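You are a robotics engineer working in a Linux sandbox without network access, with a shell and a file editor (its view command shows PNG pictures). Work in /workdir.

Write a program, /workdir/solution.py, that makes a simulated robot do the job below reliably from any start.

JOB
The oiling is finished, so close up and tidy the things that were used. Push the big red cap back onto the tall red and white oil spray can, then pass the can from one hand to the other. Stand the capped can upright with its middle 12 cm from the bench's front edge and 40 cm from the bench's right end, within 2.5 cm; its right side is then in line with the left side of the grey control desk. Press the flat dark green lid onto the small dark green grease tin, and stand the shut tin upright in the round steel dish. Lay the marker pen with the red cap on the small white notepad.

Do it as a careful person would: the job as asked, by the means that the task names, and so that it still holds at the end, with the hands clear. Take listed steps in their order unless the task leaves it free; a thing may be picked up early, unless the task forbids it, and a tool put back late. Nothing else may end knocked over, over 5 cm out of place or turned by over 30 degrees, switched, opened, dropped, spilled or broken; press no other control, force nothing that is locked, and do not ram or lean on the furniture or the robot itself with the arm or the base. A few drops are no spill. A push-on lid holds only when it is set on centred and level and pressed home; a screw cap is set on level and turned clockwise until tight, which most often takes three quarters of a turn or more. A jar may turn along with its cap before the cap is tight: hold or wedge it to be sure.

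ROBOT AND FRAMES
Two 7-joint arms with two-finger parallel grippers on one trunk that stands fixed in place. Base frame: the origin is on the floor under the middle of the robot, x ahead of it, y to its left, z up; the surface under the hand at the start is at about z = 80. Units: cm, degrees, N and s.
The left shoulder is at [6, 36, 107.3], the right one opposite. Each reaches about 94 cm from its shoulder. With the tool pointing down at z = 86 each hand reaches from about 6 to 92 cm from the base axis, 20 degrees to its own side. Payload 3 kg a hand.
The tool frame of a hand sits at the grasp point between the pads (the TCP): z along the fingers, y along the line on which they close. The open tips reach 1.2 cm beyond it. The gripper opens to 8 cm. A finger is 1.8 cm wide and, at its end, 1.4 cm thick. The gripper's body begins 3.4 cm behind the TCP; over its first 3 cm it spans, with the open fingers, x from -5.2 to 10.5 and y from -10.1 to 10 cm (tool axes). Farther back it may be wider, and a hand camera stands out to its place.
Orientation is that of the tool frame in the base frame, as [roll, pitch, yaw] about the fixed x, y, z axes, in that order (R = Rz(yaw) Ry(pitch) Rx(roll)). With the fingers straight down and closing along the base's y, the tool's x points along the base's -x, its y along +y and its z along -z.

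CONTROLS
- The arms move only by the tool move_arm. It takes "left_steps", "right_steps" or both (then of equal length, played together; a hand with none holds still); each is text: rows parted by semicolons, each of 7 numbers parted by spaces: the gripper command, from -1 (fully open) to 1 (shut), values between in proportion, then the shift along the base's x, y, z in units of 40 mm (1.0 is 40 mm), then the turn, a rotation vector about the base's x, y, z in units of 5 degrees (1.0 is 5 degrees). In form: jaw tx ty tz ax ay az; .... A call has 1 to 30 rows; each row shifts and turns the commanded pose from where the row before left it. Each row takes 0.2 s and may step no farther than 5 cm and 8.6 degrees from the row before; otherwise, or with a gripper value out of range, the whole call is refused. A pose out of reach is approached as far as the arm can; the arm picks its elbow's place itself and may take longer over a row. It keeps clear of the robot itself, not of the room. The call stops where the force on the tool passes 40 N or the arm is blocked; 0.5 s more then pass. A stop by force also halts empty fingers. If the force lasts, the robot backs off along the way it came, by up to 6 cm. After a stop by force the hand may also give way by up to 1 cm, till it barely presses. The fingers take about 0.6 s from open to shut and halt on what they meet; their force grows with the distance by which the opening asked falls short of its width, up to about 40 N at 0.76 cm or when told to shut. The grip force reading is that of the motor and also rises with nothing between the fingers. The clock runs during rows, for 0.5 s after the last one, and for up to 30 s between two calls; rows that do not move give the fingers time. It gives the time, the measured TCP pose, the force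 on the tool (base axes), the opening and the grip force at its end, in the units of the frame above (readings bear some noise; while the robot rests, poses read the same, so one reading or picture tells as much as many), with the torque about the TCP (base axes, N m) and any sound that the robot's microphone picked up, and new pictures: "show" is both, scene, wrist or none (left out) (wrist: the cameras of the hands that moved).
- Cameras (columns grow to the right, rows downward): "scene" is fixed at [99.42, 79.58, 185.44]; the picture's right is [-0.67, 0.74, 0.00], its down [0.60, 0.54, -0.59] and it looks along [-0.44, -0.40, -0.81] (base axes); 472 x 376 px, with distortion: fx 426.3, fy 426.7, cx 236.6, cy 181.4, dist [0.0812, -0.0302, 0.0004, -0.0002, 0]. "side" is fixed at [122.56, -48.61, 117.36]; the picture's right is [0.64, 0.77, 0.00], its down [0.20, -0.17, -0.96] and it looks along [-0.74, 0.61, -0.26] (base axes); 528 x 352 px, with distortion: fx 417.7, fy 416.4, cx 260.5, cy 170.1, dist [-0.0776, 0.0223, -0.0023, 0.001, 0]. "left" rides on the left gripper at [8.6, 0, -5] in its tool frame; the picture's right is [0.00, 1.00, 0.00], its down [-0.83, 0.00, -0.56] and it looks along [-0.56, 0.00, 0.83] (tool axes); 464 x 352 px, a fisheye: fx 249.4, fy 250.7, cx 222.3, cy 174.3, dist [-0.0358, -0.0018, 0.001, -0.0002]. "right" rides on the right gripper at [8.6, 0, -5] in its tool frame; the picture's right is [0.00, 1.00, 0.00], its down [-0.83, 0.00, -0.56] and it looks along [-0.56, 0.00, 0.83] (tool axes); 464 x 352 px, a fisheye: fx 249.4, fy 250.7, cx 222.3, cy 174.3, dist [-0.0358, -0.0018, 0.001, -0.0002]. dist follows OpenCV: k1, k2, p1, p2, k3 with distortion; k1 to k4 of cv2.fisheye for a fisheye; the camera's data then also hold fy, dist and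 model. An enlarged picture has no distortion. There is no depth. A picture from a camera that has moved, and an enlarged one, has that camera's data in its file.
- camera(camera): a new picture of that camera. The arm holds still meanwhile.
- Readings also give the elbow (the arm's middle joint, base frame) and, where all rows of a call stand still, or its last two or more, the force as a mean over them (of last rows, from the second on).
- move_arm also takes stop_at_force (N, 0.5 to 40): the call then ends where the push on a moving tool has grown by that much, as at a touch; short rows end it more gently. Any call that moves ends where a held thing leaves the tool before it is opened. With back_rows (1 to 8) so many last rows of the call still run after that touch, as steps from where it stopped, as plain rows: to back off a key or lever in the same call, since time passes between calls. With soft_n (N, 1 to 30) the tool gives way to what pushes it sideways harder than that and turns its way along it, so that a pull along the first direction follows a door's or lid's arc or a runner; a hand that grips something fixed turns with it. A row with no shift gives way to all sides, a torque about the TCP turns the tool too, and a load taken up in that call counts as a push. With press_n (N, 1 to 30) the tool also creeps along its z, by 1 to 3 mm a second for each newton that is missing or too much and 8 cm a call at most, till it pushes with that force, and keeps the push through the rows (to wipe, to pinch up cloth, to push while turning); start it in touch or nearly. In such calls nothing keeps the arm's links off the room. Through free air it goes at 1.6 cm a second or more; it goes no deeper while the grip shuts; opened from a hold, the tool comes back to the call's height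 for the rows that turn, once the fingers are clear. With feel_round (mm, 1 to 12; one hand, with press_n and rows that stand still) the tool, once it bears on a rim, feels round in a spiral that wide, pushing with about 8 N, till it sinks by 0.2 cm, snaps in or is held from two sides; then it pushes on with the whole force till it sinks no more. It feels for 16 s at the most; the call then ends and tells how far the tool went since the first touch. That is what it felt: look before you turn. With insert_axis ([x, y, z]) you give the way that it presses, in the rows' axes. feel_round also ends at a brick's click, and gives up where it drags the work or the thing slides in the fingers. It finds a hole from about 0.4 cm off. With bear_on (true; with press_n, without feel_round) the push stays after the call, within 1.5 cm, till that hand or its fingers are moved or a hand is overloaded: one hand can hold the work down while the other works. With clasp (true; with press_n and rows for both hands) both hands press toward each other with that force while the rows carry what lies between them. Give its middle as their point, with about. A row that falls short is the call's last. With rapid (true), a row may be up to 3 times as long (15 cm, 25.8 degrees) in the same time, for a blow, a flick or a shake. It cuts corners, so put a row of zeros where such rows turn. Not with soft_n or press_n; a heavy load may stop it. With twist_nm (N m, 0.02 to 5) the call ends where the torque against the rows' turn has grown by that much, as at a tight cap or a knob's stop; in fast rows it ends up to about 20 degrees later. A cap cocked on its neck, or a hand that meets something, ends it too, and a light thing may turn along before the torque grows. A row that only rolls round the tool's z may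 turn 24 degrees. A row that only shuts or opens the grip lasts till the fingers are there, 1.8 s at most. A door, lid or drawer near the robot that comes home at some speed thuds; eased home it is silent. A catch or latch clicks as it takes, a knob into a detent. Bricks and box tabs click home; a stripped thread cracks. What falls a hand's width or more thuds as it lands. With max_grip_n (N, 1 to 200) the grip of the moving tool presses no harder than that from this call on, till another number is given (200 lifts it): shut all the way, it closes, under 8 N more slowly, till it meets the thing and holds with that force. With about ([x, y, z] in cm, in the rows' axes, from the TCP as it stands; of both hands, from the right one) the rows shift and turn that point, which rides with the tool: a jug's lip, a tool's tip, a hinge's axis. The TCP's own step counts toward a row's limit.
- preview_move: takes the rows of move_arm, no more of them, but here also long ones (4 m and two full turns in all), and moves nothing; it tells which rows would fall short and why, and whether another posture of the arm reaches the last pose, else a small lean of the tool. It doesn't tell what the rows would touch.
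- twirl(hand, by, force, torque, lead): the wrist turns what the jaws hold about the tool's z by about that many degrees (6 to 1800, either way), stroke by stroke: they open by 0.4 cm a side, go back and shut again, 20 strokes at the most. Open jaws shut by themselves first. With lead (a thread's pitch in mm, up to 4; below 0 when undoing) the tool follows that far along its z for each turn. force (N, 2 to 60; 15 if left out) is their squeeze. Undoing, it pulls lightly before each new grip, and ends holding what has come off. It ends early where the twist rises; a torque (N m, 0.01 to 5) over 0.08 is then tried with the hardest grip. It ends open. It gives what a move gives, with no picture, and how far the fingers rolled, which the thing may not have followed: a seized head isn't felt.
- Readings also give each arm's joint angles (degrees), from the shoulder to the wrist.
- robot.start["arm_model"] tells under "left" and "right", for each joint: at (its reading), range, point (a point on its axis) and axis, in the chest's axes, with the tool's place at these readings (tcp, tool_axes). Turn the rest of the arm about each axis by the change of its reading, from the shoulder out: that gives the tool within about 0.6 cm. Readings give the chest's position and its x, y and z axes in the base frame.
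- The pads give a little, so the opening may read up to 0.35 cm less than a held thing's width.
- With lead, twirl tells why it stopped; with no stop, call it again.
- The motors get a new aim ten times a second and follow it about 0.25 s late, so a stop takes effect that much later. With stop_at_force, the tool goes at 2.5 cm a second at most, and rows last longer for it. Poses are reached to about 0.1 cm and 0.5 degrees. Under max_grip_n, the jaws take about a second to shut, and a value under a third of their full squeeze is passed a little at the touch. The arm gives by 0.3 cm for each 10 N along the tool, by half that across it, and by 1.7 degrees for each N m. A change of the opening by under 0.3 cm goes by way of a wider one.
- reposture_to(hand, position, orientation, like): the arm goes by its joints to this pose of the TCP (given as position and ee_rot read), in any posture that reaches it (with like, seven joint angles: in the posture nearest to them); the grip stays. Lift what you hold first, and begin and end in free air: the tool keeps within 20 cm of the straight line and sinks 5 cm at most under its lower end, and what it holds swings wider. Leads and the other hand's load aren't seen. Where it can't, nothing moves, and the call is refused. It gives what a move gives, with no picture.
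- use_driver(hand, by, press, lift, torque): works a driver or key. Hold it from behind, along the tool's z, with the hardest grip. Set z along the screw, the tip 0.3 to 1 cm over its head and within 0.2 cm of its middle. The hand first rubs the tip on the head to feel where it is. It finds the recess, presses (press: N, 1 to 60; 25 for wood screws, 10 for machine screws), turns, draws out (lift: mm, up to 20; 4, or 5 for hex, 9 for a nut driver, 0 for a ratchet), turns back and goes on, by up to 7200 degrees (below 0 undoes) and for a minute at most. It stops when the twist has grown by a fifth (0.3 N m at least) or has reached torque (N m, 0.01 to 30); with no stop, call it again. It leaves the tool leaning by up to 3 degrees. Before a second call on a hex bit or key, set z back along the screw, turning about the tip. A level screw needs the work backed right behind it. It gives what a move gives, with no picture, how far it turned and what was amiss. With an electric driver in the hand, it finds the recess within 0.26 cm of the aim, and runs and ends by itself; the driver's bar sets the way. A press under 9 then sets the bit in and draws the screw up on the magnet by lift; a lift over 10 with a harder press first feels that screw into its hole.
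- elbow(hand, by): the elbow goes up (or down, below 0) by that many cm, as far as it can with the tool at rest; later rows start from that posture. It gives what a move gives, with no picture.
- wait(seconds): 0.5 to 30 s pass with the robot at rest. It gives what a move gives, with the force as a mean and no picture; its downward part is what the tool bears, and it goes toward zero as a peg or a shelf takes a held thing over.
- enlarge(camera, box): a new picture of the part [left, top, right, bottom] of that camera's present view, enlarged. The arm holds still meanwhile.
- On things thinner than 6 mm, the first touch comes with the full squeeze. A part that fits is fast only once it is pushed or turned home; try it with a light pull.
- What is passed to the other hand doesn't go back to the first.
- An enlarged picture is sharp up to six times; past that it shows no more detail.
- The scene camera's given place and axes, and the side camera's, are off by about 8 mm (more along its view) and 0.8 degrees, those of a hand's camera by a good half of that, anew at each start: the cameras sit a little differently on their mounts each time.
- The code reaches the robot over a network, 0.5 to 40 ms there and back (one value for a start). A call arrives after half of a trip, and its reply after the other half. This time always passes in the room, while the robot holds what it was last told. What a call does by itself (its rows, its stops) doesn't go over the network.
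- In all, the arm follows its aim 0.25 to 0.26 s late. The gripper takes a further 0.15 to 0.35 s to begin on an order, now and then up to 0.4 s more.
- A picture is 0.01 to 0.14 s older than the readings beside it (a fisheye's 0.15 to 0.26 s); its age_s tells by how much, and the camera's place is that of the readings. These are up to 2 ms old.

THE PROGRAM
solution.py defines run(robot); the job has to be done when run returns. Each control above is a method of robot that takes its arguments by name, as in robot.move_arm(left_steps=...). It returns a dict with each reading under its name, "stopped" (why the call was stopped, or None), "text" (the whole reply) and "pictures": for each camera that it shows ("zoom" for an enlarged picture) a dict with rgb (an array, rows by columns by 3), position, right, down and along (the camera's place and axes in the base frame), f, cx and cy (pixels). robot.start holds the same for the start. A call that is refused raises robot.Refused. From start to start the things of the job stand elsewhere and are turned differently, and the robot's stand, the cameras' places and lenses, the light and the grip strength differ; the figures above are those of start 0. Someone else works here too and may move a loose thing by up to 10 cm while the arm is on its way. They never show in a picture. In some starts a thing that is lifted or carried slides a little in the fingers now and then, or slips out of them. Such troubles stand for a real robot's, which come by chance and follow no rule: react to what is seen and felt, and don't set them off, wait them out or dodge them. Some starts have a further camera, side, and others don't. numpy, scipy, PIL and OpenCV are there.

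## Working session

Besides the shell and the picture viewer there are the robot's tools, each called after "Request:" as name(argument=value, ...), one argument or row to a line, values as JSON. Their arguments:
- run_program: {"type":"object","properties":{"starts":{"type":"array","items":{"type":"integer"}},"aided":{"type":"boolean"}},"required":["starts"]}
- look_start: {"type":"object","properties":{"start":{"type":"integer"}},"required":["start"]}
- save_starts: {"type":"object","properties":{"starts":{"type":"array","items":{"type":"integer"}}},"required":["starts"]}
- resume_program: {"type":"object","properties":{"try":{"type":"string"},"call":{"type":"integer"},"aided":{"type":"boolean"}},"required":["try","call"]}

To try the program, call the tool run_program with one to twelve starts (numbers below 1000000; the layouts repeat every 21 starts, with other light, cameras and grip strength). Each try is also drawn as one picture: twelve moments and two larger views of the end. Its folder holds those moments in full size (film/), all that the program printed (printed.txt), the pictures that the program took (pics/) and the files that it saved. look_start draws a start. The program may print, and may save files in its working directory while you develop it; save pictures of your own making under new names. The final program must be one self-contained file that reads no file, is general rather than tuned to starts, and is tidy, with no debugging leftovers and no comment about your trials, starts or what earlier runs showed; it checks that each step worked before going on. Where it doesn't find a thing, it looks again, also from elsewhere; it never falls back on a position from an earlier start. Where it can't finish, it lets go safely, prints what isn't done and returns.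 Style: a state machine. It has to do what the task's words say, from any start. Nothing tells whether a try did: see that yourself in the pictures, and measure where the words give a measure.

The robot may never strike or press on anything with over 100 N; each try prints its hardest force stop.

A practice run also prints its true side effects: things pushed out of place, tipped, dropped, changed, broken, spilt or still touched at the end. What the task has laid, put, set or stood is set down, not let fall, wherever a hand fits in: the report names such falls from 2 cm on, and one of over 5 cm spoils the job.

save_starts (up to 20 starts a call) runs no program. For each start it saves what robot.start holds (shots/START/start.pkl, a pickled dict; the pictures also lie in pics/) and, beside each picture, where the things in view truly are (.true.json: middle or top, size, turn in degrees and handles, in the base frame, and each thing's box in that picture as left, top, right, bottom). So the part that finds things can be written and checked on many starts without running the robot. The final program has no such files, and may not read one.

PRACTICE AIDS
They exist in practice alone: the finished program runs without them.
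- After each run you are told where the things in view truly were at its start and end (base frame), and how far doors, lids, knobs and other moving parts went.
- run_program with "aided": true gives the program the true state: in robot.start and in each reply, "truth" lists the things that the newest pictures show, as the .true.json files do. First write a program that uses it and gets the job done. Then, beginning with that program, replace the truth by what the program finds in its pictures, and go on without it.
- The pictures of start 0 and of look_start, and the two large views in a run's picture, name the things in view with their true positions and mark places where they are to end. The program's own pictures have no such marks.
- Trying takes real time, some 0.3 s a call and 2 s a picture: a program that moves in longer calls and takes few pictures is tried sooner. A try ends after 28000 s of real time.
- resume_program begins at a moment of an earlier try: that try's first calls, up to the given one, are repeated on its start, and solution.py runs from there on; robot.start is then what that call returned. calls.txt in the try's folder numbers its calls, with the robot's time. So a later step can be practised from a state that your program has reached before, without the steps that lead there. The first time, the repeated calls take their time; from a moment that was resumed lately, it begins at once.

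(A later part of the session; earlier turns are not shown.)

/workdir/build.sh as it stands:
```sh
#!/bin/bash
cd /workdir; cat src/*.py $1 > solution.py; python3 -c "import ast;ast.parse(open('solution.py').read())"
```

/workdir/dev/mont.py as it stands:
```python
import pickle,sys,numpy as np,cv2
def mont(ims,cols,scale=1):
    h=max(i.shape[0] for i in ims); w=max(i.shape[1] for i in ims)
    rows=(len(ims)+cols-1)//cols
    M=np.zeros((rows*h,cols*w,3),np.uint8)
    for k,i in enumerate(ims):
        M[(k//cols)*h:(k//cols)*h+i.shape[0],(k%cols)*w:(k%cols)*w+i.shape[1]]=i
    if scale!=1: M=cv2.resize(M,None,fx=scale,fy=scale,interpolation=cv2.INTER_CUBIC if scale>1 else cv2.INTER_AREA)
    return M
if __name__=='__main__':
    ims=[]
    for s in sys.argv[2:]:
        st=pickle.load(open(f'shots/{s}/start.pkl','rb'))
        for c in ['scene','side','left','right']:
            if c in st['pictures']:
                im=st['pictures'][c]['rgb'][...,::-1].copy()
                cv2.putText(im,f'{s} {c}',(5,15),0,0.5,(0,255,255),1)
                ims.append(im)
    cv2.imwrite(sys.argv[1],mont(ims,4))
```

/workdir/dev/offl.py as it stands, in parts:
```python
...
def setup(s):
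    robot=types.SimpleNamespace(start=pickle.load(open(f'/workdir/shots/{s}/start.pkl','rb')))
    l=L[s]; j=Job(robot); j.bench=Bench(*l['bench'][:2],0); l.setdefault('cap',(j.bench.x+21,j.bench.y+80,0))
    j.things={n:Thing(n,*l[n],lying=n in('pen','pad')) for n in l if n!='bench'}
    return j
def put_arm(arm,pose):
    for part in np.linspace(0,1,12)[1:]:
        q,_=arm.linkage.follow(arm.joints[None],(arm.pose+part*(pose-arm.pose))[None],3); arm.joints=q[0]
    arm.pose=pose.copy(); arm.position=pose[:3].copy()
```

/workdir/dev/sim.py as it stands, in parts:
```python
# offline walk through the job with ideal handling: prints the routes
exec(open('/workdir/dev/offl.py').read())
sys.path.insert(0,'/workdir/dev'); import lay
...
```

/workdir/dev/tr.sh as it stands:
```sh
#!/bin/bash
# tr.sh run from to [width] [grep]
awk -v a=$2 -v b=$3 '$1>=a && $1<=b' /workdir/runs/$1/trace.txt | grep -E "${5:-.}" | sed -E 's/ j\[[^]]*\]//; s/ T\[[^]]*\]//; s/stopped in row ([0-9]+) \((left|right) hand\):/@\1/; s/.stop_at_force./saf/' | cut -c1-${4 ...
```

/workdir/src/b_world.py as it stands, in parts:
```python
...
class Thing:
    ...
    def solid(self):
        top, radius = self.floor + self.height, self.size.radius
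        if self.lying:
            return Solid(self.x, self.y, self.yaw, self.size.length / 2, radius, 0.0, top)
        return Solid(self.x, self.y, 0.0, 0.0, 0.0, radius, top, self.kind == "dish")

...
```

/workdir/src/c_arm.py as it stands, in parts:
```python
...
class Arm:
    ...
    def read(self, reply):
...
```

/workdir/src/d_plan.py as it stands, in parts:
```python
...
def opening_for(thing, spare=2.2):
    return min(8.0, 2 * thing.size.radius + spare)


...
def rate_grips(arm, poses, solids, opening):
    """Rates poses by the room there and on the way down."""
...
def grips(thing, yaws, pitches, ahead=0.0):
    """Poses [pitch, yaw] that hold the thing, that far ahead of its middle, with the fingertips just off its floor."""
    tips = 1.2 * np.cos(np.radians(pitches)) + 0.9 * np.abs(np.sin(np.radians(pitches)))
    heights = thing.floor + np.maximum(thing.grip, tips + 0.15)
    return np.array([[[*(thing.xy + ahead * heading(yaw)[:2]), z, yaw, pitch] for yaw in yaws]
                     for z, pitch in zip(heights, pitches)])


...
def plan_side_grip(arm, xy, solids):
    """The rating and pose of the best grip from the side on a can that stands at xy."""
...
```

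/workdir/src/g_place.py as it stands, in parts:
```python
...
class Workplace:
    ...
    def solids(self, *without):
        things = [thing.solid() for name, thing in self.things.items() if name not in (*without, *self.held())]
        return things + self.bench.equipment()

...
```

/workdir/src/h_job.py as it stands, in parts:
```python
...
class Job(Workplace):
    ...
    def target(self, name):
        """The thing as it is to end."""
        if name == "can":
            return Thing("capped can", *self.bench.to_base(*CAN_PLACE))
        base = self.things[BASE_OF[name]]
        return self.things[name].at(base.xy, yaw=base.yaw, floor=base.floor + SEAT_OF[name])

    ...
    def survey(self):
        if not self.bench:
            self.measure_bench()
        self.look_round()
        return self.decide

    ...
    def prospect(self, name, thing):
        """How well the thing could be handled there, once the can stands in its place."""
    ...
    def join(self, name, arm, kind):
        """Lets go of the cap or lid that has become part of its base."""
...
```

View /workdir/runs/031_start112/film.png

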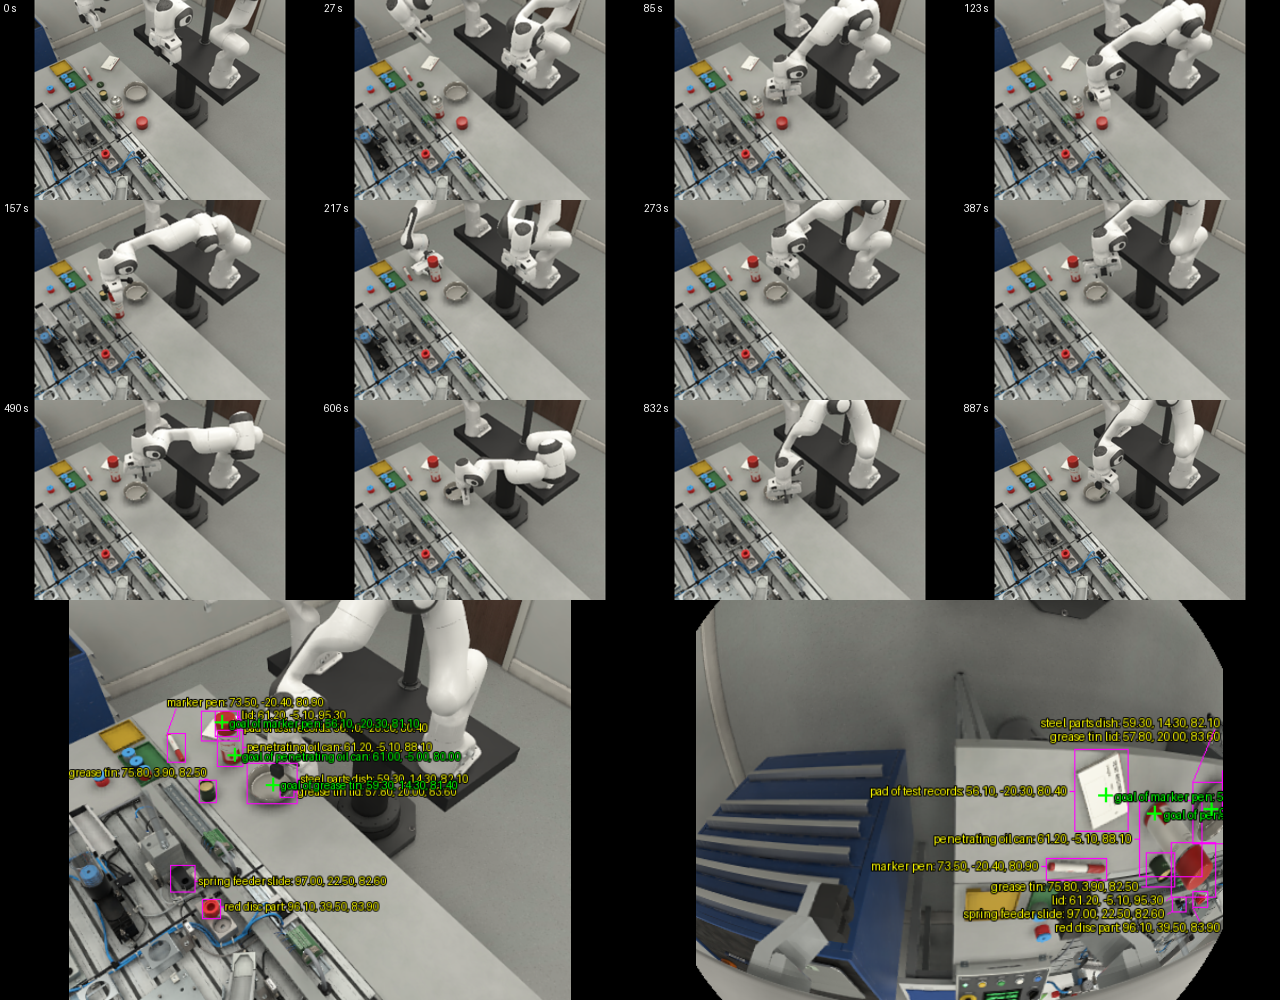

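```bash
cd /workdir && ls runs/031_start112 runs/031_start112/pics | head -40; grep -v "move_arm$" runs/031_start108/calls.txt | grep -v enlarge | head; head -5 runs/031_start108/calls.txt; grep -E "route" runs/029_start7/trace.txt runs/029_start16/trace.txt | cut -c1-260
```

```text
runs/031_start112:
calls.txt
film
film.png
pics
printed.txt
solution.py

runs/031_start112/pics:
000_left.json
000_left.png
000_right.json
000_right.png
000_scene.json
000_scene.png
000_side.json
000_side.png
003_zoom.json
003_zoom.png
008_zoom.json
008_zoom.png
013_zoom.json
013_zoom.png
018_zoom.json
018_zoom.png
022_zoom.json
022_zoom.png
027_zoom.json
027_zoom.png
030_zoom.json
030_zoom.png
038_zoom.json
038_zoom.png
043_zoom.json
043_zoom.png
058_zoom.json
058_zoom.png
062_zoom.json
062_zoom.png
067_zoom.json
1 1.6 s move_arm
2 2.3 s move_arm
3 2.3 s enlarge
4 6.2 s move_arm
5 8.2 s move_arm
runs/029_start7/trace.txt:39   route lid 1.2s (72 -7 h0.0) (72 -7 h0.0) (72 -7 h1.3) (71 -6 h1.3) (71 -6 h2.3) (65 2 h2.3) (65 2 h5.3) (64 4 h5.3) (64 4 h6.3) (60 16 h6.3) (60 16 h6.3) (60 26 h6.3) (60 26 h1.3) (60 29 h1.3) (60 29 h1.3)
runs/029_start7/trace.txt:71   route cap 1.0s (70 35 h0.0) (70 35 h0.0) (70 35 h4.2) (70 32 h4.2) (70 32 h5.2) (70 30 h5.2) (70 30 h12.8) (70 29 h12.8) (70 29 h12.8) (71 27 h12.8) (71 27 h14.2) (71 26 h14.2) (71 26 h21.8) (72 24 h21.8) (72 24 h21.8) (76 20 h21
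runs/029_start7/trace.txt:108   route can 1.4s (76 20 h0.0) (76 20 h0.0) (76 20 h4.2) (71 12 h4.2) (71 12 h4.2) (68 2 h4.2) (68 2 h4.2) (61 -5 h4.2) (61 -5 h4.2)
runs/029_start7/trace.txt:136   route can 1.5s (76 19 h0.0) (76 19 h0.0) (76 19 h4.3) (73 10 h4.3) (73 10 h4.3) (66 3 h4.3) (66 3 h4.3) (61 -5 h4.3) (61 -5 h4.3)
runs/029_start7/trace.txt:166   route lid 1.6s (61 16 h1.4) (61 16 h1.4) (61 16 h3.3) (61 15 h3.3) (61 15 h5.3) (62 15 h5.3) (62 15 h6.3) (71 8 h6.3) (71 8 h7.3) (76 4 h7.3) (76 4 h6.9)
runs/029_start7/trace.txt:198   route tin 1.7s (76 4 h0.0) (76 4 h0.0) (76 4 h2.3) (72 9 h2.3) (72 9 h2.3) (70 9 h2.3) (70 9 h7.3) (65 11 h7.3) (65 11 h7.3) (62 12 h7.3) (62 12 h7.1) (59 14 h7.1) (59 14 h7.1)
runs/029_start7/trace.txt:220   route pen 1.6s (73 -20 h0.0) (73 -20 h0.0) (73 -20 h2.1) (68 -24 h2.1) (68 -24 h2.1) (63 -24 h2.1) (63 -24 h3.1) (62 -24 h3.1) (62 -24 h4.1) (56 -20 h4.1) (56 -20 h3.5)
runs/029_start16/trace.txt:38   route lid 1.5s (77 -7 h0.0) (77 -7 h0.0) (77 -7 h1.2) (59 2 h1.2) (59 2 h1.2)
runs/029_start16/trace.txt:70   route lid 1.5s (71 -4 h0.0) (71 -4 h0.0) (71 -4 h1.2) (59 2 h1.2) (59 2 h1.2)
runs/029_start16/trace.txt:86   route pen 1.2s (78 -17 h0.0) (78 -17 h0.0) (78 -17 h2.0) (79 -20 h2.0) (79 -20 h3.0) (79 -23 h3.0) (79 -23 h3.0) (76 -27 h3.0) (76 -27 h3.0) (76 -27 h3.0) (76 -27 h2.0) (75 -31 h2.0) (75 -31 h2.0)
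runs/029_start16/trace.txt:105   route cap 1.7s (75 35 h0.0) (75 35 h0.0) (75 35 h4.2) (75 33 h4.2) (75 33 h11.2) (75 33 h11.2) (75 33 h12.7) (75 30 h12.7) (75 30 h12.7) (76 30 h12.7) (76 30 h21.7) (79 28 h21.7) (79 28 h21.7) (81 24 h21.7) (81 24 h21.0)
runs/029_start16/trace.txt:143   route can 1.3s (80 24 h0.0) (80 24 h0.0) (80 24 h4.2) (80 17 h4.2) (80 17 h10.2) (79 12 h10.2) (79 12 h10.2) (77 4 h10.2) (77 4 h4.2) (76 2 h4.2) (76 2 h4.2) (66 -5 h4.2) (66 -5 h4.2)
runs/029_start16/trace.txt:175   route lid 1.7s (59 2 h0.0) (59 2 h0.0) (59 2 h1.3) (59 3 h1.3) (59 3 h6.3) (60 3 h6.3) (60 3 h7.3) (63 8 h7.3) (63 8 h7.3) (68 11 h7.3) (68 11 h7.3) (75 11 h7.3) (75 11 h6.9)
runs/029_start16/trace.txt:206   route tin 1.1s (75 11 h0.0) (75 11 h0.0) (75 11 h2.3) (73 12 h2.3) (73 12 h7.3) (66 14 h7.3) (66 14 h7.1) (63 15 h7.1) (63 15 h7.1)
runs/029_start16/trace.txt:227   route pen 1.5s (71 -31 h0.0) (71 -31 h0.0) (71 -31 h2.1) (69 -28 h2.1) (69 -28 h3.1) (69 -27 h3.1) (69 -27 h4.1) (70 -24 h4.1) (70 -24 h4.1) (69 -21 h4.1) (69 -21 h3.5)
```

```bash
cd /workdir && cat dev/offl.py dev/lay.py | head -70; time python3 dev/sim.py
```

```text
import sys,pickle,time,types,glob
exec(''.join(open(f).read() for f in sorted(glob.glob('/workdir/src/*.py'))))
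np.set_printoptions(precision=2,suppress=True,linewidth=200)
L=pickle.load(open('/workdir/dev/layouts.pkl','rb'))
def setup(s):
    robot=types.SimpleNamespace(start=pickle.load(open(f'/workdir/shots/{s}/start.pkl','rb')))
    l=L[s]; j=Job(robot); j.bench=Bench(*l['bench'][:2],0); l.setdefault('cap',(j.bench.x+21,j.bench.y+80,0))
    j.things={n:Thing(n,*l[n],lying=n in('pen','pad')) for n in l if n!='bench'}
    return j
def put_arm(arm,pose):
    for part in np.linspace(0,1,12)[1:]:
        q,_=arm.linkage.follow(arm.joints[None],(arm.pose+part*(pose-arm.pose))[None],3); arm.joints=q[0]
    arm.pose=pose.copy(); arm.position=pose[:3].copy()
import sys,pickle,numpy as np,cv2
sys.path.insert(0,'/workdir/dev'); from mont import mont
L=pickle.load(open('/workdir/dev/layouts.pkl','rb'))
S=4
def canvas(l,label):
    F,R=l['bench'][:2]; im=np.full((34*S,105*S,3),235,np.uint8)
    P=lambda x,y:(int((105-(y-R))*S),int((33-(x-F))*S))
    cv2.rectangle(im,P(F+33,R+105),P(F+31,R+45),(150,150,150),-1); cv2.rectangle(im,P(F+33,R+45),P(F+29.5,R),(150,150,150),-1)
    cv2.line(im,P(F,R),P(F,R+105),(0,0,0),1)
    for n,r,c in (('dish',7.5,(120,120,120)),('can',3.3,(0,0,255)),('tin',2.3,(0,120,0)),('lid',2.3,(0,200,0))):
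        cv2.circle(im,P(*l[n][:2]),int(r*S),c,-1 if n!='lid' else 1)
    cv2.circle(im,P(F+21,R+80),13,(0,0,255),1); cv2.circle(im,P(F+12,R+40),13,(255,0,0),1)
    for n,a,b,c in(('pad',6.35,3.8,(255,255,255)),('pen',6.7,.9,(0,0,160))):
        x,y,t=l[n]; t=np.radians(t); u=np.array([np.cos(t),np.sin(t)]); v=np.array([-u[1],u[0]])
        q=np.array([P(*(np.array([x,y])+i*a*u+j*b*v)) for i,j in((1,1),(1,-1),(-1,-1),(-1,1))]); cv2.fillPoly(im,[q],c); cv2.polylines(im,[q],True,(0,0,0))
    cv2.putText(im,label,(3,25),0,0.5,(0,0,0),1); return im,P
if __name__=='__main__':
    cv2.imwrite('/workdir/dev/a.png',mont([canvas(L[s],'%d F%d R%d'%(s,*L[s]['bench'][:2]))[0] for s in range(21)],3))
 0 lidr 1.2 h4/23 | capl 0.9 h22/12 canl 1.5 h10/9 lidr 1.5 h16/35 tinl 1.5 h7/11 penr 1.0 h6/8 askew 0 28s
 1 lidr 0.8 h1/0 | capl 0.9 h22/12 canl 1.5 h4/0 lidr 0.7 h19/22 tinr 0.9 h14/19 penr 1.0 h5/8 askew -15 58s
 2 lidr 0.9 h2/8 | capl 1.5 h22/16 canl 1.5 h10/11 lidr 1.3 h16/37 tinl 1.5 h7/12 penr 1.0 h4/8 askew 0 26s
 3 lidr 0.8 h1/0 | capl 0.9 h22/12 canl 1.5 h4/0 lidl 0.7 h16/8 tinl 1.4 h7/11 penr 0.9 h4/8 askew 0 24s
 4 lidr 0.7 h3/18 | capl 0.9 h22/12 canl 1.5 h4/0 lidr 1.4 h16/30 tinl 1.4 h7/13 penr 0.7 h4/20 askew -15 29s
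 5 lidl 1.1 h6/39 | capl 0.6 h22/10 canl 1.5 h4/0 lidl 1.2 h7/28 tinl 1.3 h7/12 penr 0.8 h4/19 askew 30 62s
 6 lidr 1.2 h4/7 | capl 1.0 h22/12 canl 1.5 h4/0 lidr 1.5 h17/30 tinl 1.5 h7/12 penr 1.0 h4/9 askew 0 27s
 7 lidr 1.0 h1/0 | capl 1.5 h22/15 canl 1.5 h4/0 lidl 0.6 h7/29 tinl 1.3 h7/11 penr 0.7 h4/8 askew 0 28s
 8 lidr 1.0 h4/16 | capl 1.5 h22/15 canl 1.5 h4/0 lidr 1.2 h16/31 tinl 1.5 h7/11 penr 1.2 h4/17 askew 0 52s
 9 lidr 1.1 h1/0 | capl 1.1 h22/12 canl 1.5 h4/0 lidl 1.0 h7/25 tinl 1.3 h7/11 penr 1.2 h5/10 askew 15 58s
10 lidr 0.6 h4/19 | capl 0.8 h22/11 canl 1.5 h10/12 lidr 1.2 h16/24 tinr 1.2 h12/17 penr 1.1 h4/14 askew 0 29s
11 tinr 0.4 h6/12 lidr 1.2 h4/27 | capl 0.9 h22/12 canl 1.5 h4/0 lidr 1.3 h7/10 tinr 1.5 h12/48 penr 1.2 h4/8 askew 0 83s
12 tinl 1.4 h4/0 lidr 0.7 h4/12 | capl 1.5 h22/14 canl 1.5 h4/0 lidr 1.2 h16/21 tinl 1.4 h7/12 penr 0.7 h4/12 askew 0 56s
13 lidl 1.2 h7/42 | capl 1.5 h22/15 canl 1.5 h4/0 lidl 0.9 h7/44 tinl 0.9 h7/11 penr 1.0 h4/8 askew 0 31s
14 tinl 1.4 h4/0 lidl 0.8 h2/6 | capl 0.9 h22/12 canl 1.5 h4/0 lidl 0.9 h7/15 tinl 1.4 h7/11 penr 1.0 h4/8 askew 0 53s
15 lidl 0.9 h14/35 | capl 1.4 h22/15 canl 1.5 h10/14 lidl 1.5 h7/22 tinl 1.5 h7/11 penr 1.1 h4/10 askew 0 33s
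16 lidr 1.1 h1/0 penr 0.1 h3/5 askew 0 | capl 1.1 h22/11 canl 1.5 h10/12 lidl 0.7 h7/21 tinl 1.5 h7/11 penr 1.4 h4/7 askew 0 49s
17 lidr 1.2 h4/20 | capl 1.0 h22/12 canl 1.5 h4/0 lidr 1.1 h16/27 tinl 1.4 h7/12 penr 1.1 h4/13 askew 0 13s
18 lidl 0.7 h13/26 | capl 1.1 h22/12 canl 1.5 h4/0 lidl 1.2 h7/20 tinl 1.5 h7/11 penr 1.2 h4/11 askew 0 46s
19 lidl 1.2 h7/24 | capl 0.7 h22/13 canl 1.5 h4/0 lidl 1.0 h7/9 tinl 1.1 h7/12 penr 1.2 h4/9 askew 15 22s
20 lidl 1.0 h1/0 | capl 1.3 h22/13 canl 1.5 h10/8 lidl 0.8 h16/19 tinl 1.5 h7/11 penr 0.9 h4/8 askew 0 27s
real	3m57.418s
user	7m13.871s
sys	0m18.766s
```

View /workdir/dev/a.png

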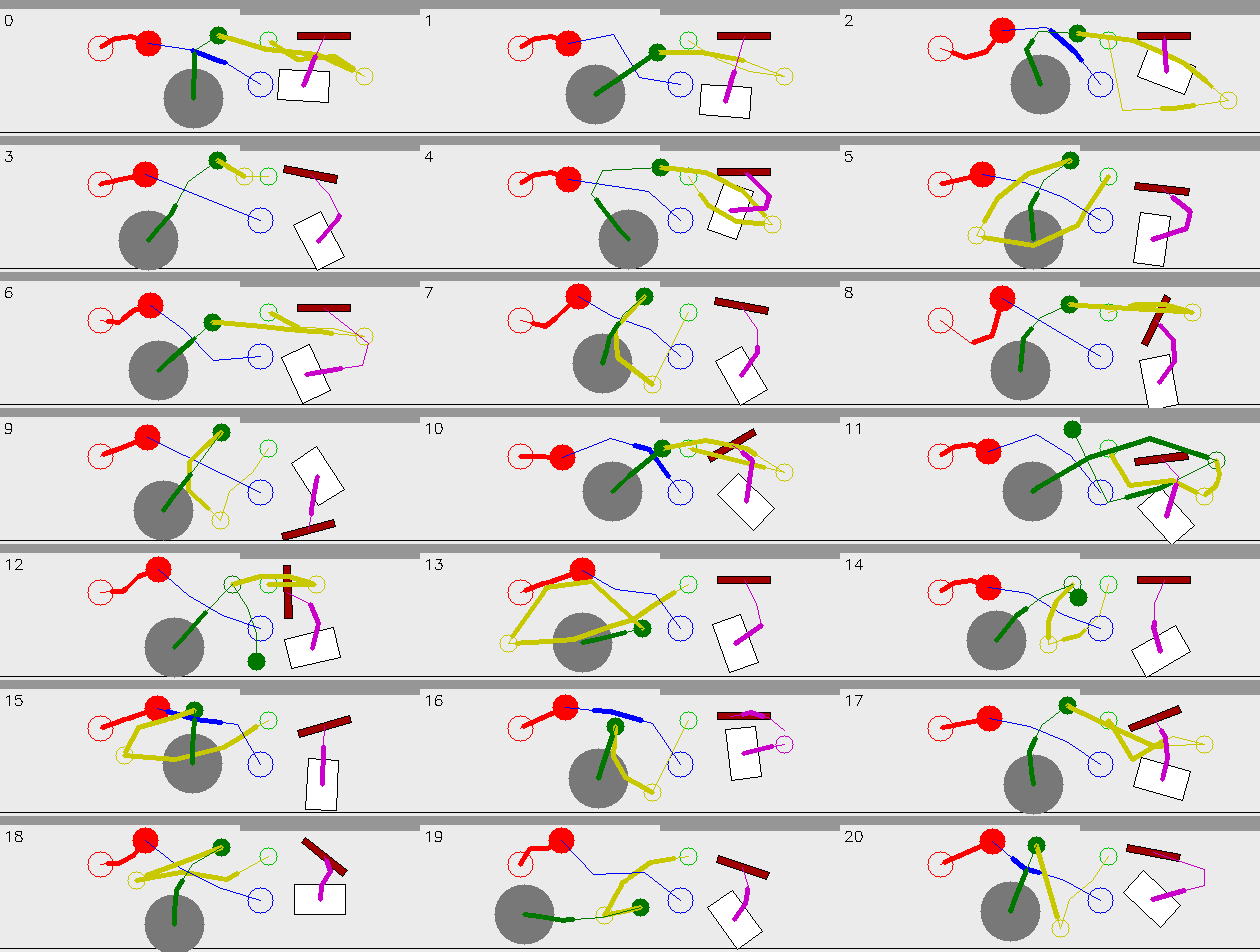

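```bash
cd /workdir && cat > /tmp/q1.py <<'EOF'
exec(open('/workdir/dev/offl.py').read())
for s in (0,1,2,3,7,12,16,18):
    j=setup(s)
    for a in j.arms: put_arm(a,a.home)
    can=j.target('can'); lid=j.things['lid']
    print(s,'F,R',j.bench.x,j.bench.y,'prospect %.2f'%j.prospect('lid',lid),'side %.2f'%plan_side_grip(j.right,can.xy,[lid.solid()])[0])
    sol=j.solids('can','cap','lid')+[can.solid()]
    for a in j.arms:
        for pitch in (0.,-8,8):
            P=grips(lid,a.yaws,np.array([pitch]))[0]
            r=rate_grips(a,P,sol,opening_for(lid)); k=r.argmax()
            rc,sl=a.survey(P,[can.solid()],6.9); ro,_=a.survey(P,j.solids('can','cap','lid'),6.9)
            print('   ',a.side,pitch,'best yaw',a.yaws[k],'rating %.2f'%r[k],'| yaw:room can/other/slack',' '.join('%d:%.1f/%.1f/%.0f'%(y,x,o,z) for y,x,o,z in zip(a.yaws,rc,ro,sl) if x>-1))
EOF
python3 /tmp/q1.py
```

```text
0 F,R 44.0 -45.0 prospect -1.03 side 0.60
    left 0.0 best yaw -45.0 rating -1.66 | yaw:room can/other/slack 45:-0.8/1.5/32 30:-0.8/1.5/37 15:-1.0/-0.2/37 -45:-0.8/0.6/37 -60:-0.8/0.9/37 -135:-1.0/0.6/38 -165:-0.8/-0.2/38 -180:-0.8/0.2/38 -195:-0.8/0.2/38 -210:-0.8/0.2/38 -225:-1.0/0.6/23
    left -8 best yaw -195.0 rating 0.10 | yaw:room can/other/slack -135:-0.1/0.3/35 -150:0.3/-0.2/32 -165:0.5/-0.4/29 -180:0.6/0.2/27 -195:0.6/0.3/25 -210:0.6/0.1/24 -225:0.4/0.3/21
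    left 8 best yaw -45.0 rating 0.43 | yaw:room can/other/slack 45:0.0/1.0/35 30:0.3/1.0/32 -45:0.5/0.9/24 -60:0.2/0.6/25
    right 0.0 best yaw 30.0 rating -2.64 | yaw:room can/other/slack 
    right -8 best yaw 165.0 rating -0.01 | yaw:room can/other/slack 120:-0.2/0.3/57 135:0.0/0.3/56 150:0.1/0.1/55 165:0.1/0.3/54 180:0.1/0.2/48 195:-0.1/-0.4/34 210:-0.3/-0.2/21 225:-0.6/0.3/8
    right 8 best yaw -45.0 rating -0.15 | yaw:room can/other/slack -60:-0.3/0.6/39 -45:-0.0/0.9/54 30:-0.2/1.0/52 45:-0.5/1.0/53
1 F,R 54.0 -50.0 prospect -2.02 side 0.60
    left 0.0 best yaw -30.0 rating -99.00 | yaw:room can/other/slack 45:-0.0/-0.2/-27 30:0.2/-0.2/-27 15:-1.0/-0.2/-27 -45:0.2/-0.0/-27 -60:0.2/-0.0/-27 -135:-1.0/-0.2/-27 -165:-0.4/-0.2/-27 -180:0.2/-0.2/-27 -195:0.2/-0.2/-27 -210:0.1/-0.0/-27 -225:-1.0/0.2/-26
    left -8 best yaw -30.0 rating -99.00 | yaw:room can/other/slack 30:-0.3/-0.0/-26 15:-0.9/-0.3/-26 -60:-0.8/-1.0/-24 -135:-0.1/-0.6/-27 -150:0.5/-0.3/-28 -165:1.4/-0.0/-28 -180:1.4/0.2/-29 -195:1.4/0.3/-30 -210:1.6/0.1/-30
    left 8 best yaw -30.0 rating -99.00 | yaw:room can/other/slack 45:0.5/-0.6/-27 30:1.1/-0.3/-27 -45:0.6/0.9/-29 -60:0.7/0.6/-29 -180:-0.6/-0.6/-25
    right 0.0 best yaw 30.0 rating -2.64 | yaw:room can/other/slack 
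    right -8 best yaw 165.0 rating 0.01 | yaw:room can/other/slack 120:-0.1/0.3/34 135:0.0/0.3/31 150:0.1/0.1/28 165:0.1/0.3/25 180:0.1/0.2/23 195:-0.1/-0.0/22 210:-0.3/-0.3/18 225:-0.6/-0.6/4
    right 8 best yaw -45.0 rating -0.05 | yaw:room can/other/slack -60:-0.2/0.6/34 -45:0.0/0.9/31 30:-0.3/-0.3/23 45:-0.6/-0.6/24
2 F,R 49.0 -40.0 prospect -1.45 side 0.60
    left 0.0 best yaw 15.0 rating -2.18 | yaw:room can/other/slack 
    left -8 best yaw -225.0 rating 0.04 | yaw:room can/other/slack -135:-0.1/-0.1/27 -150:0.2/-0.2/24 -165:0.4/-0.6/20 -180:0.6/-0.4/17 -195:0.6/-0.4/15 -210:0.5/-0.0/14 -225:0.2/0.3/15
    left 8 best yaw -45.0 rating 0.26 | yaw:room can/other/slack 45:-0.1/-0.7/27 30:0.2/-0.4/24 -45:0.3/0.3/15 -60:0.1/0.6/17
    right 0.0 best yaw 30.0 rating -2.63 | yaw:room can/other/slack 
    right -8 best yaw 150.0 rating -0.17 | yaw:room can/other/slack 120:-0.3/0.3/38 135:-0.0/0.3/35 150:0.1/-0.0/33 165:0.1/-0.4/30 180:0.1/-0.4/28 195:-0.0/-0.6/27 210:-0.3/-0.2/26 225:-0.5/-0.1/12
    right 8 best yaw -45.0 rating -0.23 | yaw:room can/other/slack -60:-0.3/0.6/36 -45:-0.1/0.3/36 30:-0.2/-0.4/26 45:-0.5/-0.7/27
3 F,R 44.0 -50.0 prospect -1.02 side 0.60
    left 0.0 best yaw -45.0 rating -1.64 | yaw:room can/other/slack 45:-0.8/0.3/23 30:-0.8/-0.4/23 15:-1.0/-1.0/23 -45:-0.8/0.6/24 -60:-0.8/0.9/24 -135:-1.0/0.3/24 -165:-0.8/-1.0/24 -180:-0.8/-0.1/24 -195:-0.8/0.9/24 -210:-0.8/0.2/24 -225:-1.0/0.6/24
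    left -8 best yaw -135.0 rating -0.22 | yaw:room can/other/slack -135:-0.1/0.3/21 -150:0.4/-0.4/17 -165:0.6/-1.0/12 -180:0.7/-0.2/6 -195:0.7/0.3/1 -210:0.6/0.1/-3 -225:0.4/0.3/-3
    left 8 best yaw 45.0 rating 0.06 | yaw:room can/other/slack 45:0.1/0.4/21 30:0.4/-0.4/17 -45:0.5/0.9/-4 -60:0.2/0.6/0
    right 0.0 best yaw 30.0 rating -2.65 | yaw:room can/other/slack 
    right -8 best yaw 165.0 rating 0.04 | yaw:room can/other/slack 120:-0.1/0.3/60 135:0.1/0.3/59 150:0.2/0.1/58 165:0.2/0.3/57 180:0.1/-0.2/44 195:-0.1/-1.0/31 210:-0.3/-0.4/18 225:-0.6/0.3/5
    right 8 best yaw -45.0 rating -0.07 | yaw:room can/other/slack -60:-0.2/0.6/44 -45:0.0/0.9/58 30:-0.3/-0.4/57 45:-0.6/0.4/57
7 F,R 49.0 -45.0 prospect -1.33 side 0.60
    left 0.0 best yaw 30.0 rating -2.00 | yaw:room can/other/slack 45:-1.0/1.5/16 30:-1.0/1.5/16 15:-1.0/1.1/16 -45:-1.0/-0.2/16 -60:-1.0/0.9/16
    left -8 best yaw -135.0 rating -0.39 | yaw:room can/other/slack -135:-0.1/0.3/11 -150:0.2/-0.2/3 -165:0.4/0.3/-10 -180:0.4/-0.6/-21 -195:0.4/-0.3/-21 -210:0.3/-0.0/-21 -225:-0.0/0.3/-21
    left 8 best yaw 45.0 rating -0.31 | yaw:room can/other/slack 45:-0.1/1.0/11 30:0.3/1.0/3 -45:0.1/0.3/-21 -60:-0.1/0.6/-21
    right 0.0 best yaw 30.0 rating -2.64 | yaw:room can/other/slack 
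    right -8 best yaw 135.0 rating -0.08 | yaw:room can/other/slack 120:-0.1/0.3/45 135:0.0/0.3/43 150:0.1/-0.0/41 165:0.1/-0.3/39 180:0.1/-0.6/37 195:-0.1/0.3/33 210:-0.3/-0.2/19 225:-0.6/0.3/6
    right 8 best yaw -45.0 rating -0.07 | yaw:room can/other/slack -60:-0.2/0.6/43 -45:0.0/0.3/43 30:-0.3/1.0/36 45:-0.6/1.0/37
12 F,R 49.0 -40.0 prospect -1.90 side 0.60
    left 0.0 best yaw 15.0 rating -2.22 | yaw:room can/other/slack 
    left -8 best yaw -225.0 rating -0.17 | yaw:room can/other/slack -135:-0.1/0.0/27 -150:0.2/-0.6/24 -165:0.4/-0.9/20 -180:0.6/-1.0/17 -195:0.6/-0.8/15 -210:0.4/-0.4/14 -225:0.2/0.0/15
    left 8 best yaw -45.0 rating 0.01 | yaw:room can/other/slack 45:-0.1/0.0/27 30:0.2/-0.6/24 -45:0.3/0.0/15 -60:0.0/0.6/17
    right 0.0 best yaw 30.0 rating -2.64 | yaw:room can/other/slack 
    right -8 best yaw 135.0 rating -0.15 | yaw:room can/other/slack 120:-0.2/0.3/38 135:-0.0/0.0/35 150:0.1/-0.4/32 165:0.1/-0.8/30 180:0.1/-1.0/28 195:-0.1/-0.9/27 210:-0.3/-0.6/23 225:-0.6/0.0/10
    right 8 best yaw -45.0 rating -0.18 | yaw:room can/other/slack -60:-0.3/0.6/38 -45:-0.1/0.0/35 30:-0.3/-0.6/26 45:-0.5/0.0/27
16 F,R 54.0 -45.0 prospect -78.91 side 0.60
    left 0.0 best yaw -30.0 rating -99.00 | yaw:room can/other/slack -135:-1.0/0.6/-23 -165:-0.4/1.7/-23 -180:-0.5/1.7/-23 -195:-0.8/1.7/-24
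    left -8 best yaw -30.0 rating -99.00 | yaw:room can/other/slack -135:-0.1/0.3/-26 -150:0.3/-0.2/-26 -165:0.4/0.3/-26 -180:0.5/0.3/-27 -195:0.5/0.3/-27 -210:0.3/0.1/-27 -225:-0.6/0.3/-27
    left 8 best yaw -30.0 rating -99.00 | yaw:room can/other/slack 45:0.1/1.0/-25 30:0.3/1.0/-25 -45:0.1/0.9/-27 -60:-0.0/0.6/-26
    right 0.0 best yaw 30.0 rating -2.64 | yaw:room can/other/slack 
    right -8 best yaw 165.0 rating -0.02 | yaw:room can/other/slack 120:-0.2/0.3/26 135:0.0/0.3/22 150:0.1/0.1/18 165:0.1/0.3/14 180:0.1/0.3/11 195:-0.1/0.3/9 210:-0.3/-0.2/9 225:-0.6/0.3/7
    right 8 best yaw -45.0 rating -0.08 | yaw:room can/other/slack -60:-0.2/0.6/26 -45:-0.0/0.9/22 30:-0.3/1.0/10 45:-0.6/1.0/11
18 F,R 54.0 -40.0 prospect -2.59 side 0.60
    left 0.0 best yaw -30.0 rating -99.00 | yaw:room can/other/slack 
    left -8 best yaw 45.0 rating -3.68 | yaw:room can/other/slack -135:-0.2/0.3/-21
    left 8 best yaw -135.0 rating -3.72 | yaw:room can/other/slack 45:-0.2/1.0/-21 30:-0.3/1.0/-22 -45:-0.4/0.9/-23 -60:-0.3/0.6/-25
    right 0.0 best yaw 30.0 rating -2.63 | yaw:room can/other/slack 
    right -8 best yaw 135.0 rating -0.48 | yaw:room can/other/slack 120:-0.2/0.3/14 135:-0.0/0.3/8 150:0.1/0.1/-2 165:0.1/-0.0/-20 180:0.1/-0.3/-21 195:-0.0/-0.6/-21 210:-0.3/-0.2/-21 225:-0.5/0.3/-21
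    right 8 best yaw -45.0 rating -0.46 | yaw:room can/other/slack -60:-0.3/0.6/14 -45:-0.0/0.9/8 30:-0.2/1.0/-21 45:-0.5/1.0/-21
```

```bash
cd /workdir && cp solution.py dev/old/solution_v7_plain.py && ./build.sh dev/hook.py
```

```text
(no output)
```

Request:
run_program(
  starts=[108,112],
  aided=true,
)

```text
start 108: the program ran to its end; ended at 345 s after 215 calls; force stops 0; side effects: none; picture: runs/032_start108/film.png
truly, at the start (base frame, cm): penetrating oil can middle [67.3, 18.7, 88.1], turned -61.0 degrees; front of the bench top [58.2, 30.0, 80.0], turned -90.0 degrees; grease tin middle [70.8, 0.7, 82.5], turned -21.0 degrees; parts dish top [51.0, 18.0, 81.4], turned 102.0 degrees; marker pen middle [67.4, -22.6, 80.9], turned -101.0 degrees; pad of test records middle [50.7, -24.7, 80.4], turned 28.0 degrees; steel parts dish middle [51.0, 18.0, 82.1], turned 102.0 degrees; lid middle [65.0, 30.0, 82.3], turned -90.0 degrees; grease tin lid middle [67.0, -12.0, 80.5], turned -90.0 degrees
truly, at the end (base frame, cm): penetrating oil can middle [55.8, -10.0, 88.1], turned -121.0 degrees; front of the bench top [58.2, 30.0, 80.0], turned -90.0 degrees; grease tin middle [50.8, 18.2, 83.9], turned 82.0 degrees; parts dish top [51.0, 18.0, 81.4], turned 102.0 degrees; marker pen middle [50.8, -24.8, 81.7], turned -151.0 degrees; pad of test records middle [50.7, -24.7, 80.4], turned 28.0 degrees; grease tin lid middle [50.8, 18.2, 86.2], turned -26.0 degrees; lid middle [55.8, -10.0, 95.3], turned -135.0 degrees; steel parts dish middle [51.0, 18.0, 82.1], turned 102.0 degrees
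truly, parts that move: spring feeder slide slides from 0 (shut) to 66 (open) mm: 0 at the start, 0 to 0 on the way, 0 at the end; upper coils slides from 0 (shut) to 8 (open) mm: 0 at the start, 0 to 0 on the way, 0 at the end
The job is done.

start 112: the program ran to its end; ended at 353 s after 211 calls; force stops 0; side effects: none; picture: runs/032_start112/film.png
truly, at the start (base frame, cm): penetrating oil can middle [76.0, 20.3, 88.1], turned -167.0 degrees; front of the bench top [63.2, 35.0, 80.0], turned -90.0 degrees; grease tin middle [75.8, 3.9, 82.5], turned -118.0 degrees; parts dish top [59.1, 14.4, 81.4], turned 123.0 degrees; marker pen middle [73.5, -20.4, 80.9], turned 80.0 degrees; pad of test records middle [56.1, -20.3, 80.4], turned 30.0 degrees; grease tin lid middle [72.0, -7.0, 80.5], turned -90.0 degrees; end cap middle [86.5, -20.6, 82.9], turned -50.0 degrees; end cap middle [86.7, -25.7, 82.9], turned -10.0 degrees; tray of finished cylinders middle [84.2, -20.5, 80.6], turned -90.0 degrees; end cap middle [86.7, -15.7, 82.9], turned -90.0 degrees; finished cylinder middle [86.5, -20.6, 81.5], turned -50.0 degrees; finished cylinder middle [86.7, -25.7, 81.5], turned -10.0 degrees; finished cylinder middle [86.7, -15.7, 81.5], turned -90.0 degrees; lid middle [70.0, 35.0, 82.3], turned -90.0 degrees; reject tray middle [84.2, -37.0, 80.6], turned -90.0 degrees
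truly, at the end (base frame, cm): penetrating oil can middle [61.1, -5.0, 88.1], turned 133.0 degrees; front of the bench top [63.2, 35.0, 80.0], turned -90.0 degrees; grease tin middle [59.1, 14.2, 83.9], turned -118.0 degrees; parts dish top [59.1, 14.4, 81.4], turned 123.0 degrees; marker pen middle [56.3, -20.5, 81.7], turned 30.0 degrees; pad of test records middle [56.1, -20.3, 80.4], turned 30.0 degrees; grease tin lid middle [59.1, 14.2, 86.2], turned 45.0 degrees
truly, parts that move: spring feeder slide slides from 0 (shut) to 66 (open) mm: 0 at the start, 0 to 0 on the way, 0 at the end; upper coils slides from 0 (shut) to 8 (open) mm: 0 at the start, 0 to 0 on the way, 0 at the end
The job is done.
```

```bash
cd /workdir && awk '{printf "%s:%s%s ", $1, $2, ($4=="enlarge"?"P":"")} END{print ""}' runs/031_start108/calls.txt | fold -w 200; echo; awk '$2 ~ /^t/ {split($3,a,"/"); k=a[1]"/"a[2]; if(k!=p){printf "%s:%s:%s  ", $1,$2,k}; p=k}' runs/032_start108/trace.txt | fold -w 200; echo; grep -h "stops so far" -r runs/0*/trace.txt | head -3; ls runs/031_start108/film; cat runs/031_start108/pics/0[0-9]*_zoom.json | head -30
```

```text
1:1.6 2:2.3 3:2.3P 4:6.2 5:8.2 6:8.9 7:8.9P 8:13.7 9:15.9 10:16.6 11:16.6P 12:21.3 13:23.3 14:24.0 15:24.0P 16:26.4 17:27.1 18:27.1P 19:30.2 20:34.2 21:35.6 22:35.7P 23:37.9 24:38.6 25:38.6P 26:52.0 2
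7:55.9 28:57.4 29:62.7 30:64.0 31:64.7 32:64.8P 33:65.6 34:67.5 35:68.2 36:68.2P 37:70.2 38:71.8 39:75.2 40:77.2 41:78.1 42:79.3 43:80.0 44:80.1P 45:84.4 46:87.1 47:87.8 48:92.7 49:93.4 50:93.5P 51:94
.3 52:96.4 53:97.1 54:97.1P 55:100.6 56:102.2 57:108.9 58:111.0 59:111.7 60:111.8P 61:112.8 62:113.7 63:114.4 64:115.1 65:115.9 66:116.6 67:117.3 68:118.0 69:118.7 70:119.4 71:120.1 72:120.9 73:121.6 
74:122.3 75:123.0 76:123.7 77:124.4 78:125.2 79:125.9 80:128.0 81:130.1 82:131.8 83:133.1 84:133.8 85:134.6 86:134.6P 87:136.2 88:136.9 89:136.9P 90:137.8 91:139.9 92:140.6 93:140.6P 94:141.4 95:144.8
 96:146.4 97:152.6 98:157.5 99:158.2 100:161.0 101:162.1 102:163.4 103:166.3 104:167.9 105:169.0 106:169.9 107:174.2 108:178.7 109:179.8 110:181.3 111:182.8 112:183.6 113:183.6P 114:188.6 115:192.9 11
6:193.6 117:198.9 118:200.4 119:201.2 120:201.2P 121:202.0 122:203.9 123:204.6 124:204.6P 125:205.4 126:207.3 127:208.1 128:208.9 129:209.6 130:210.4 131:212.0 132:218.4 133:221.9 134:222.6 135:222.6P
 136:223.4 137:224.1 138:224.2P 139:225.1 140:225.8 141:226.5 142:227.2 143:227.9 144:228.7 145:229.4 146:230.1 147:232.2 148:234.3 149:236.4 150:238.3 151:239.2 152:240.3 153:241.0 154:241.0P 155:242
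.4 156:243.2 157:243.2P 158:244.0 159:246.1 160:246.8 161:246.8P 162:249.0 163:249.7 164:251.3 165:257.7 166:258.8 167:259.5 168:259.5P 169:260.4 170:265.7 171:266.6 172:267.6 173:268.9 174:269.6 175:
269.6P 176:272.9 177:276.2 178:277.0 179:282.3 180:283.4 181:284.1 182:284.1P 183:285.1 184:287.0 185:287.7 186:287.7P 187:288.6 188:290.7 189:291.8 190:298.2 191:299.3 192:300.0 193:300.0P 194:300.9 
195:303.9 196:304.8 197:305.9 198:306.6 199:306.6P 200:310.1 201:310.8 202:310.8P 203:313.2 204:313.9 205:314.0P 206:317.0 207:320.3 208:321.0 209:321.0P 210:323.2 211:323.9 212:323.9P 213:331.3 

1:t2.3:survey/measure_bench  12:t22.4:survey/look_round  26:t51.8:make_room/pick  39:t75.2:make_room/put  45:t85.1:cap_can/pick  59:t110.6:cap_can/bring  63:t114.0:cap_can/move  64:t114.9:cap_can/cree
p  81:t128.5:cap_can/press_on  83:t132.8:cap_can/join  88:t137.3:pass_can/pick  97:t153.3:pass_can/travel  101:t163.3:pass_can/move  102:t164.7:pass_can/  103:t167.6:pass_can/feel  104:t169.2:pass_can
/close  105:t170.3:pass_can/let_go  106:t171.2:pass_can/move  107:t175.2:pass_can/park  108:t179.8:stand_can/lower  110:t182.4:stand_can/withdraw  112:t186.1:stand_can/look_again  114:t191.2:shut_tin/
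pick  132:t220.9:shut_tin/bring  138:t228.7:shut_tin/seat_lid  151:t241.2:shut_tin/join  156:t249.6:stow_tin/pick  168:t270.8:stow_tin/bring  172:t274.0:stow_tin/move  173:t279.3:stow_tin/set_down  17
8:t285.6:lay_pen/pick  191:t311.0:lay_pen/bring  195:t313.7:lay_pen/move  196:t316.5:lay_pen/set_down  201:t322.9:review/look_round  214:t343.9:finish/park  
00_0s.png
01_21s.png
02_52s.png
03_68s.png
04_93s.png
05_115s.png
06_145s.png
07_170s.png
08_204s.png
09_242s.png
10_288s.png
11_331s.png
{"position": [52.54, -38.11, 121.7], "right": [-0.0006, 1.0, 0.0042], "down": [0.9689, -0.0004, 0.2473], "along": [0.2473, 0.0043, -0.9689], "f": 273.7, "cx": 225.8, "cy": 230.2, "age_s": 0.189}{"position": [44.01, -30.03, 111.54], "right": [0.0021, 1.0, 0.0006], "down": [0.9951, -0.002, -0.0986], "along": [-0.0986, 0.0008, -0.9951], "f": 299.4, "cx": 231.3, "cy": 62.4, "age_s": 0.171}{"position": [43.29, 43.82, 111.35], "right": [-0.0016, 1.0, -0.0026], "down": [0.9952, 0.0013, -0.0978], "along": [-0.0978, -0.0027, -0.9952], "f": 299.4, "cx": 231.3, "cy": 62.4, "age_s": 0.158}{"position": [51.71, -36.0, 121.54], "right": [0.0002, 1.0, 0.0009], "down": [0.9897, -0.0003, 0.1431], "along": [0.1431, 0.0008, -0.9897], "f": 273.7, "cx": 225.8, "cy": 230.2, "age_s": 0.184}{"position": [51.77, -11.97, 121.49], "right": [0.0001, 1.0, 0.0008], "down": [0.9897, -0.0003, 0.1431], "along": [0.1431, 0.0007, -0.9897], "f": 273.7, "cx": 225.8, "cy": 230.2, "age_s": 0.183}{"position": [55.49, 8.12, 121.54], "right": [-0.0035, 1.0, -0.0003], "down": [0.9897, 0.0035, 0.1426], "along": [0.1426, 0.0002, -0.9897], "f": 273.7, "cx": 225.8, "cy": 230.2, "age_s": 0.186}{"position": [55.3, 31.84, 121.38], "right": [-0.0039, 1.0, -0.0002], "down": [0.9898, 0.0039, 0.1422], "along": [0.1422, 0.0004, -0.9898],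 "f": 273.7, "cx": 225.8, "cy": 230.2, "age_s": 0.172}{"position": [62.35, -20.02, 90.81], "right": [-0.8662, 0.4997, 0.0045], "down": [0.3722, 0.6392, 0.673], "along": [0.3334, 0.5847, -0.7396], "f": 273.7, "cx": 225.8, "cy": 230.2, "age_s": 0.185}{"position": [62.48, -19.95, 87.39], "right": [-0.8662, 0.4997, 0.0043], "down": [0.372, 0.6391, 0.6732], "along": [0.3337, 0.5847, -0.7394], "f": 273.7, "cx": 225.8, "cy": 230.2, "age_s": 0.161}{"position": [61.97, -13.92, 90.22], "right": [-0.8662, 0.4997, -0.0033], "down": [0.3686, 0.6433, 0.671], "along": [0.3375, 0.58, -0.7414], "f": 273.7, "cx": 225.8, "cy": 230.2, "age_s": 0.161}{"position": [58.65, 36.36, 94.1], "right": [0.7041, 0.7101, -0.003], "down": [0.5282, -0.5208, 0.6706], "along": [0.4747, -0.4737, -0.7419], "f": 273.7, "cx": 225.8, "cy": 230.2, "age_s": 0.169}{"position": [58.56, 36.41, 90.52], "right": [0.704, 0.7102, -0.0029], "down": [0.5281, -0.5209, 0.6708], "along": [0.4748, -0.4737, -0.7417], "f": 273.7, "cx": 225.8, "cy": 230.2, "age_s": 0.184}{"position": [59.25, 23.01, 107.0], "right": [0.5004, 0.8658, -0.0013], "down": [0.6455, -0.3721, 0.667], "along": [0.577, -0.3347, -0.745], "f": 273.7, "cx": 225.8, "cy": 230.2, "age_s": 0.161}
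```

```bash
cd /workdir && cat > solution.py <<'EOF'
def run(robot):
    print(robot.start["text"][:900])
EOF
dev/tr.sh 032_start108 78 83 240; dev/tr.sh 032_start108 145 151 240;
```

```text
78 t125.0 cap_can/creep l n1  -> [67.42, 18.61, 95.83] [179.9, 7.9, 150.1] w6.54 F[0.3, 0.3, -0.7]  
79 t125.7 cap_can/creep l n1  -> [67.33, 18.64, 95.44] [179.9, 7.8, 150.1] w6.54 F[-0.8, -0.1, -0.2]  
80 t126.4 cap_can/creep l n1  -> [67.41, 18.63, 95.2] [180.0, 7.8, 150.1] w6.54 F[-2.4, 0.2, 3.3]  
81 t128.5 cap_can/press_on l n8 {'press_n': 10} -> [67.43, 18.62, 95.18] [179.9, 8.0, 150.1] w6.54 F[-2.8, 0.9, 8.98]  
82 t130.6 cap_can/press_on l n8 {'press_n': 20} -> [67.5, 18.59, 95.09] [180.0, 8.1, 150.0] w6.54 F[-5.81, 2.03, 18.52]  {'heard': 'snap'}
83 t132.8 cap_can/join/let_go/set_opening l n1  -> [67.48, 18.6, 95.09] [180.0, 8.1, 150.0] w7.99 F[-0.67, 0.02, 0.22]  
145 t233.3 shut_tin/seat_lid/creep l n1  -> [63.23, -0.19, 87.21] [179.9, -0.1, -165.0] w4.45 F[-0.1, -0.2, -0.4]  {'hardest press of base, trunk or arm so far': '41 N'}
146 t234.1 shut_tin/seat_lid/creep l n1  -> [63.14, -0.24, 87.09] [179.9, -0.1, -165.0] w4.45 F[-0.5, -0.8, -0.5]  {'hardest press of base, trunk or arm so far': '41 N'}
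147 t234.8 shut_tin/seat_lid/creep l n1  -> [63.19, -0.21, 86.95] [179.9, -0.1, -165.0] w4.45 F[-0.3, -0.3, 2.1]  {'hardest press of base, trunk or arm so far': '41 N'}
148 t235.5 shut_tin/seat_lid/creep l n1  -> [63.24, -0.17, 86.94] [179.9, -0.1, -164.9] w4.45 F[-1.0, 0.5, 4.8]  {'hardest press of base, trunk or arm so far': '41 N'}
149 t237.6 shut_tin/seat_lid/press_on l n8 {'press_n': 6} -> [63.25, -0.14, 86.37] [-179.9, 0.1, -165.0] w4.45 F[-0.73, 0.49, 4.15]  {'hardest press of base, trunk or arm so far': '41 N'}
150 t239.7 shut_tin/seat_lid/press_on l n8 {'press_n': 12} -> [63.27, -0.19, 86.26] [-179.9, 0.1, -164.9] w4.45 F[-2.63, 1.18, 10.88]  {'heard': 'snap', 'hardest press of base, trunk or arm so far': '41 N'}
151 t241.2 shut_tin/join/let_go/set_opening l n1  -> [63.28, -0.18, 86.26] [-179.9, 0.1, -164.9] w6.25 F[-0.29, -0.39, 0.04]  {'hardest press of base, trunk or arm so far': '41 N'}
```

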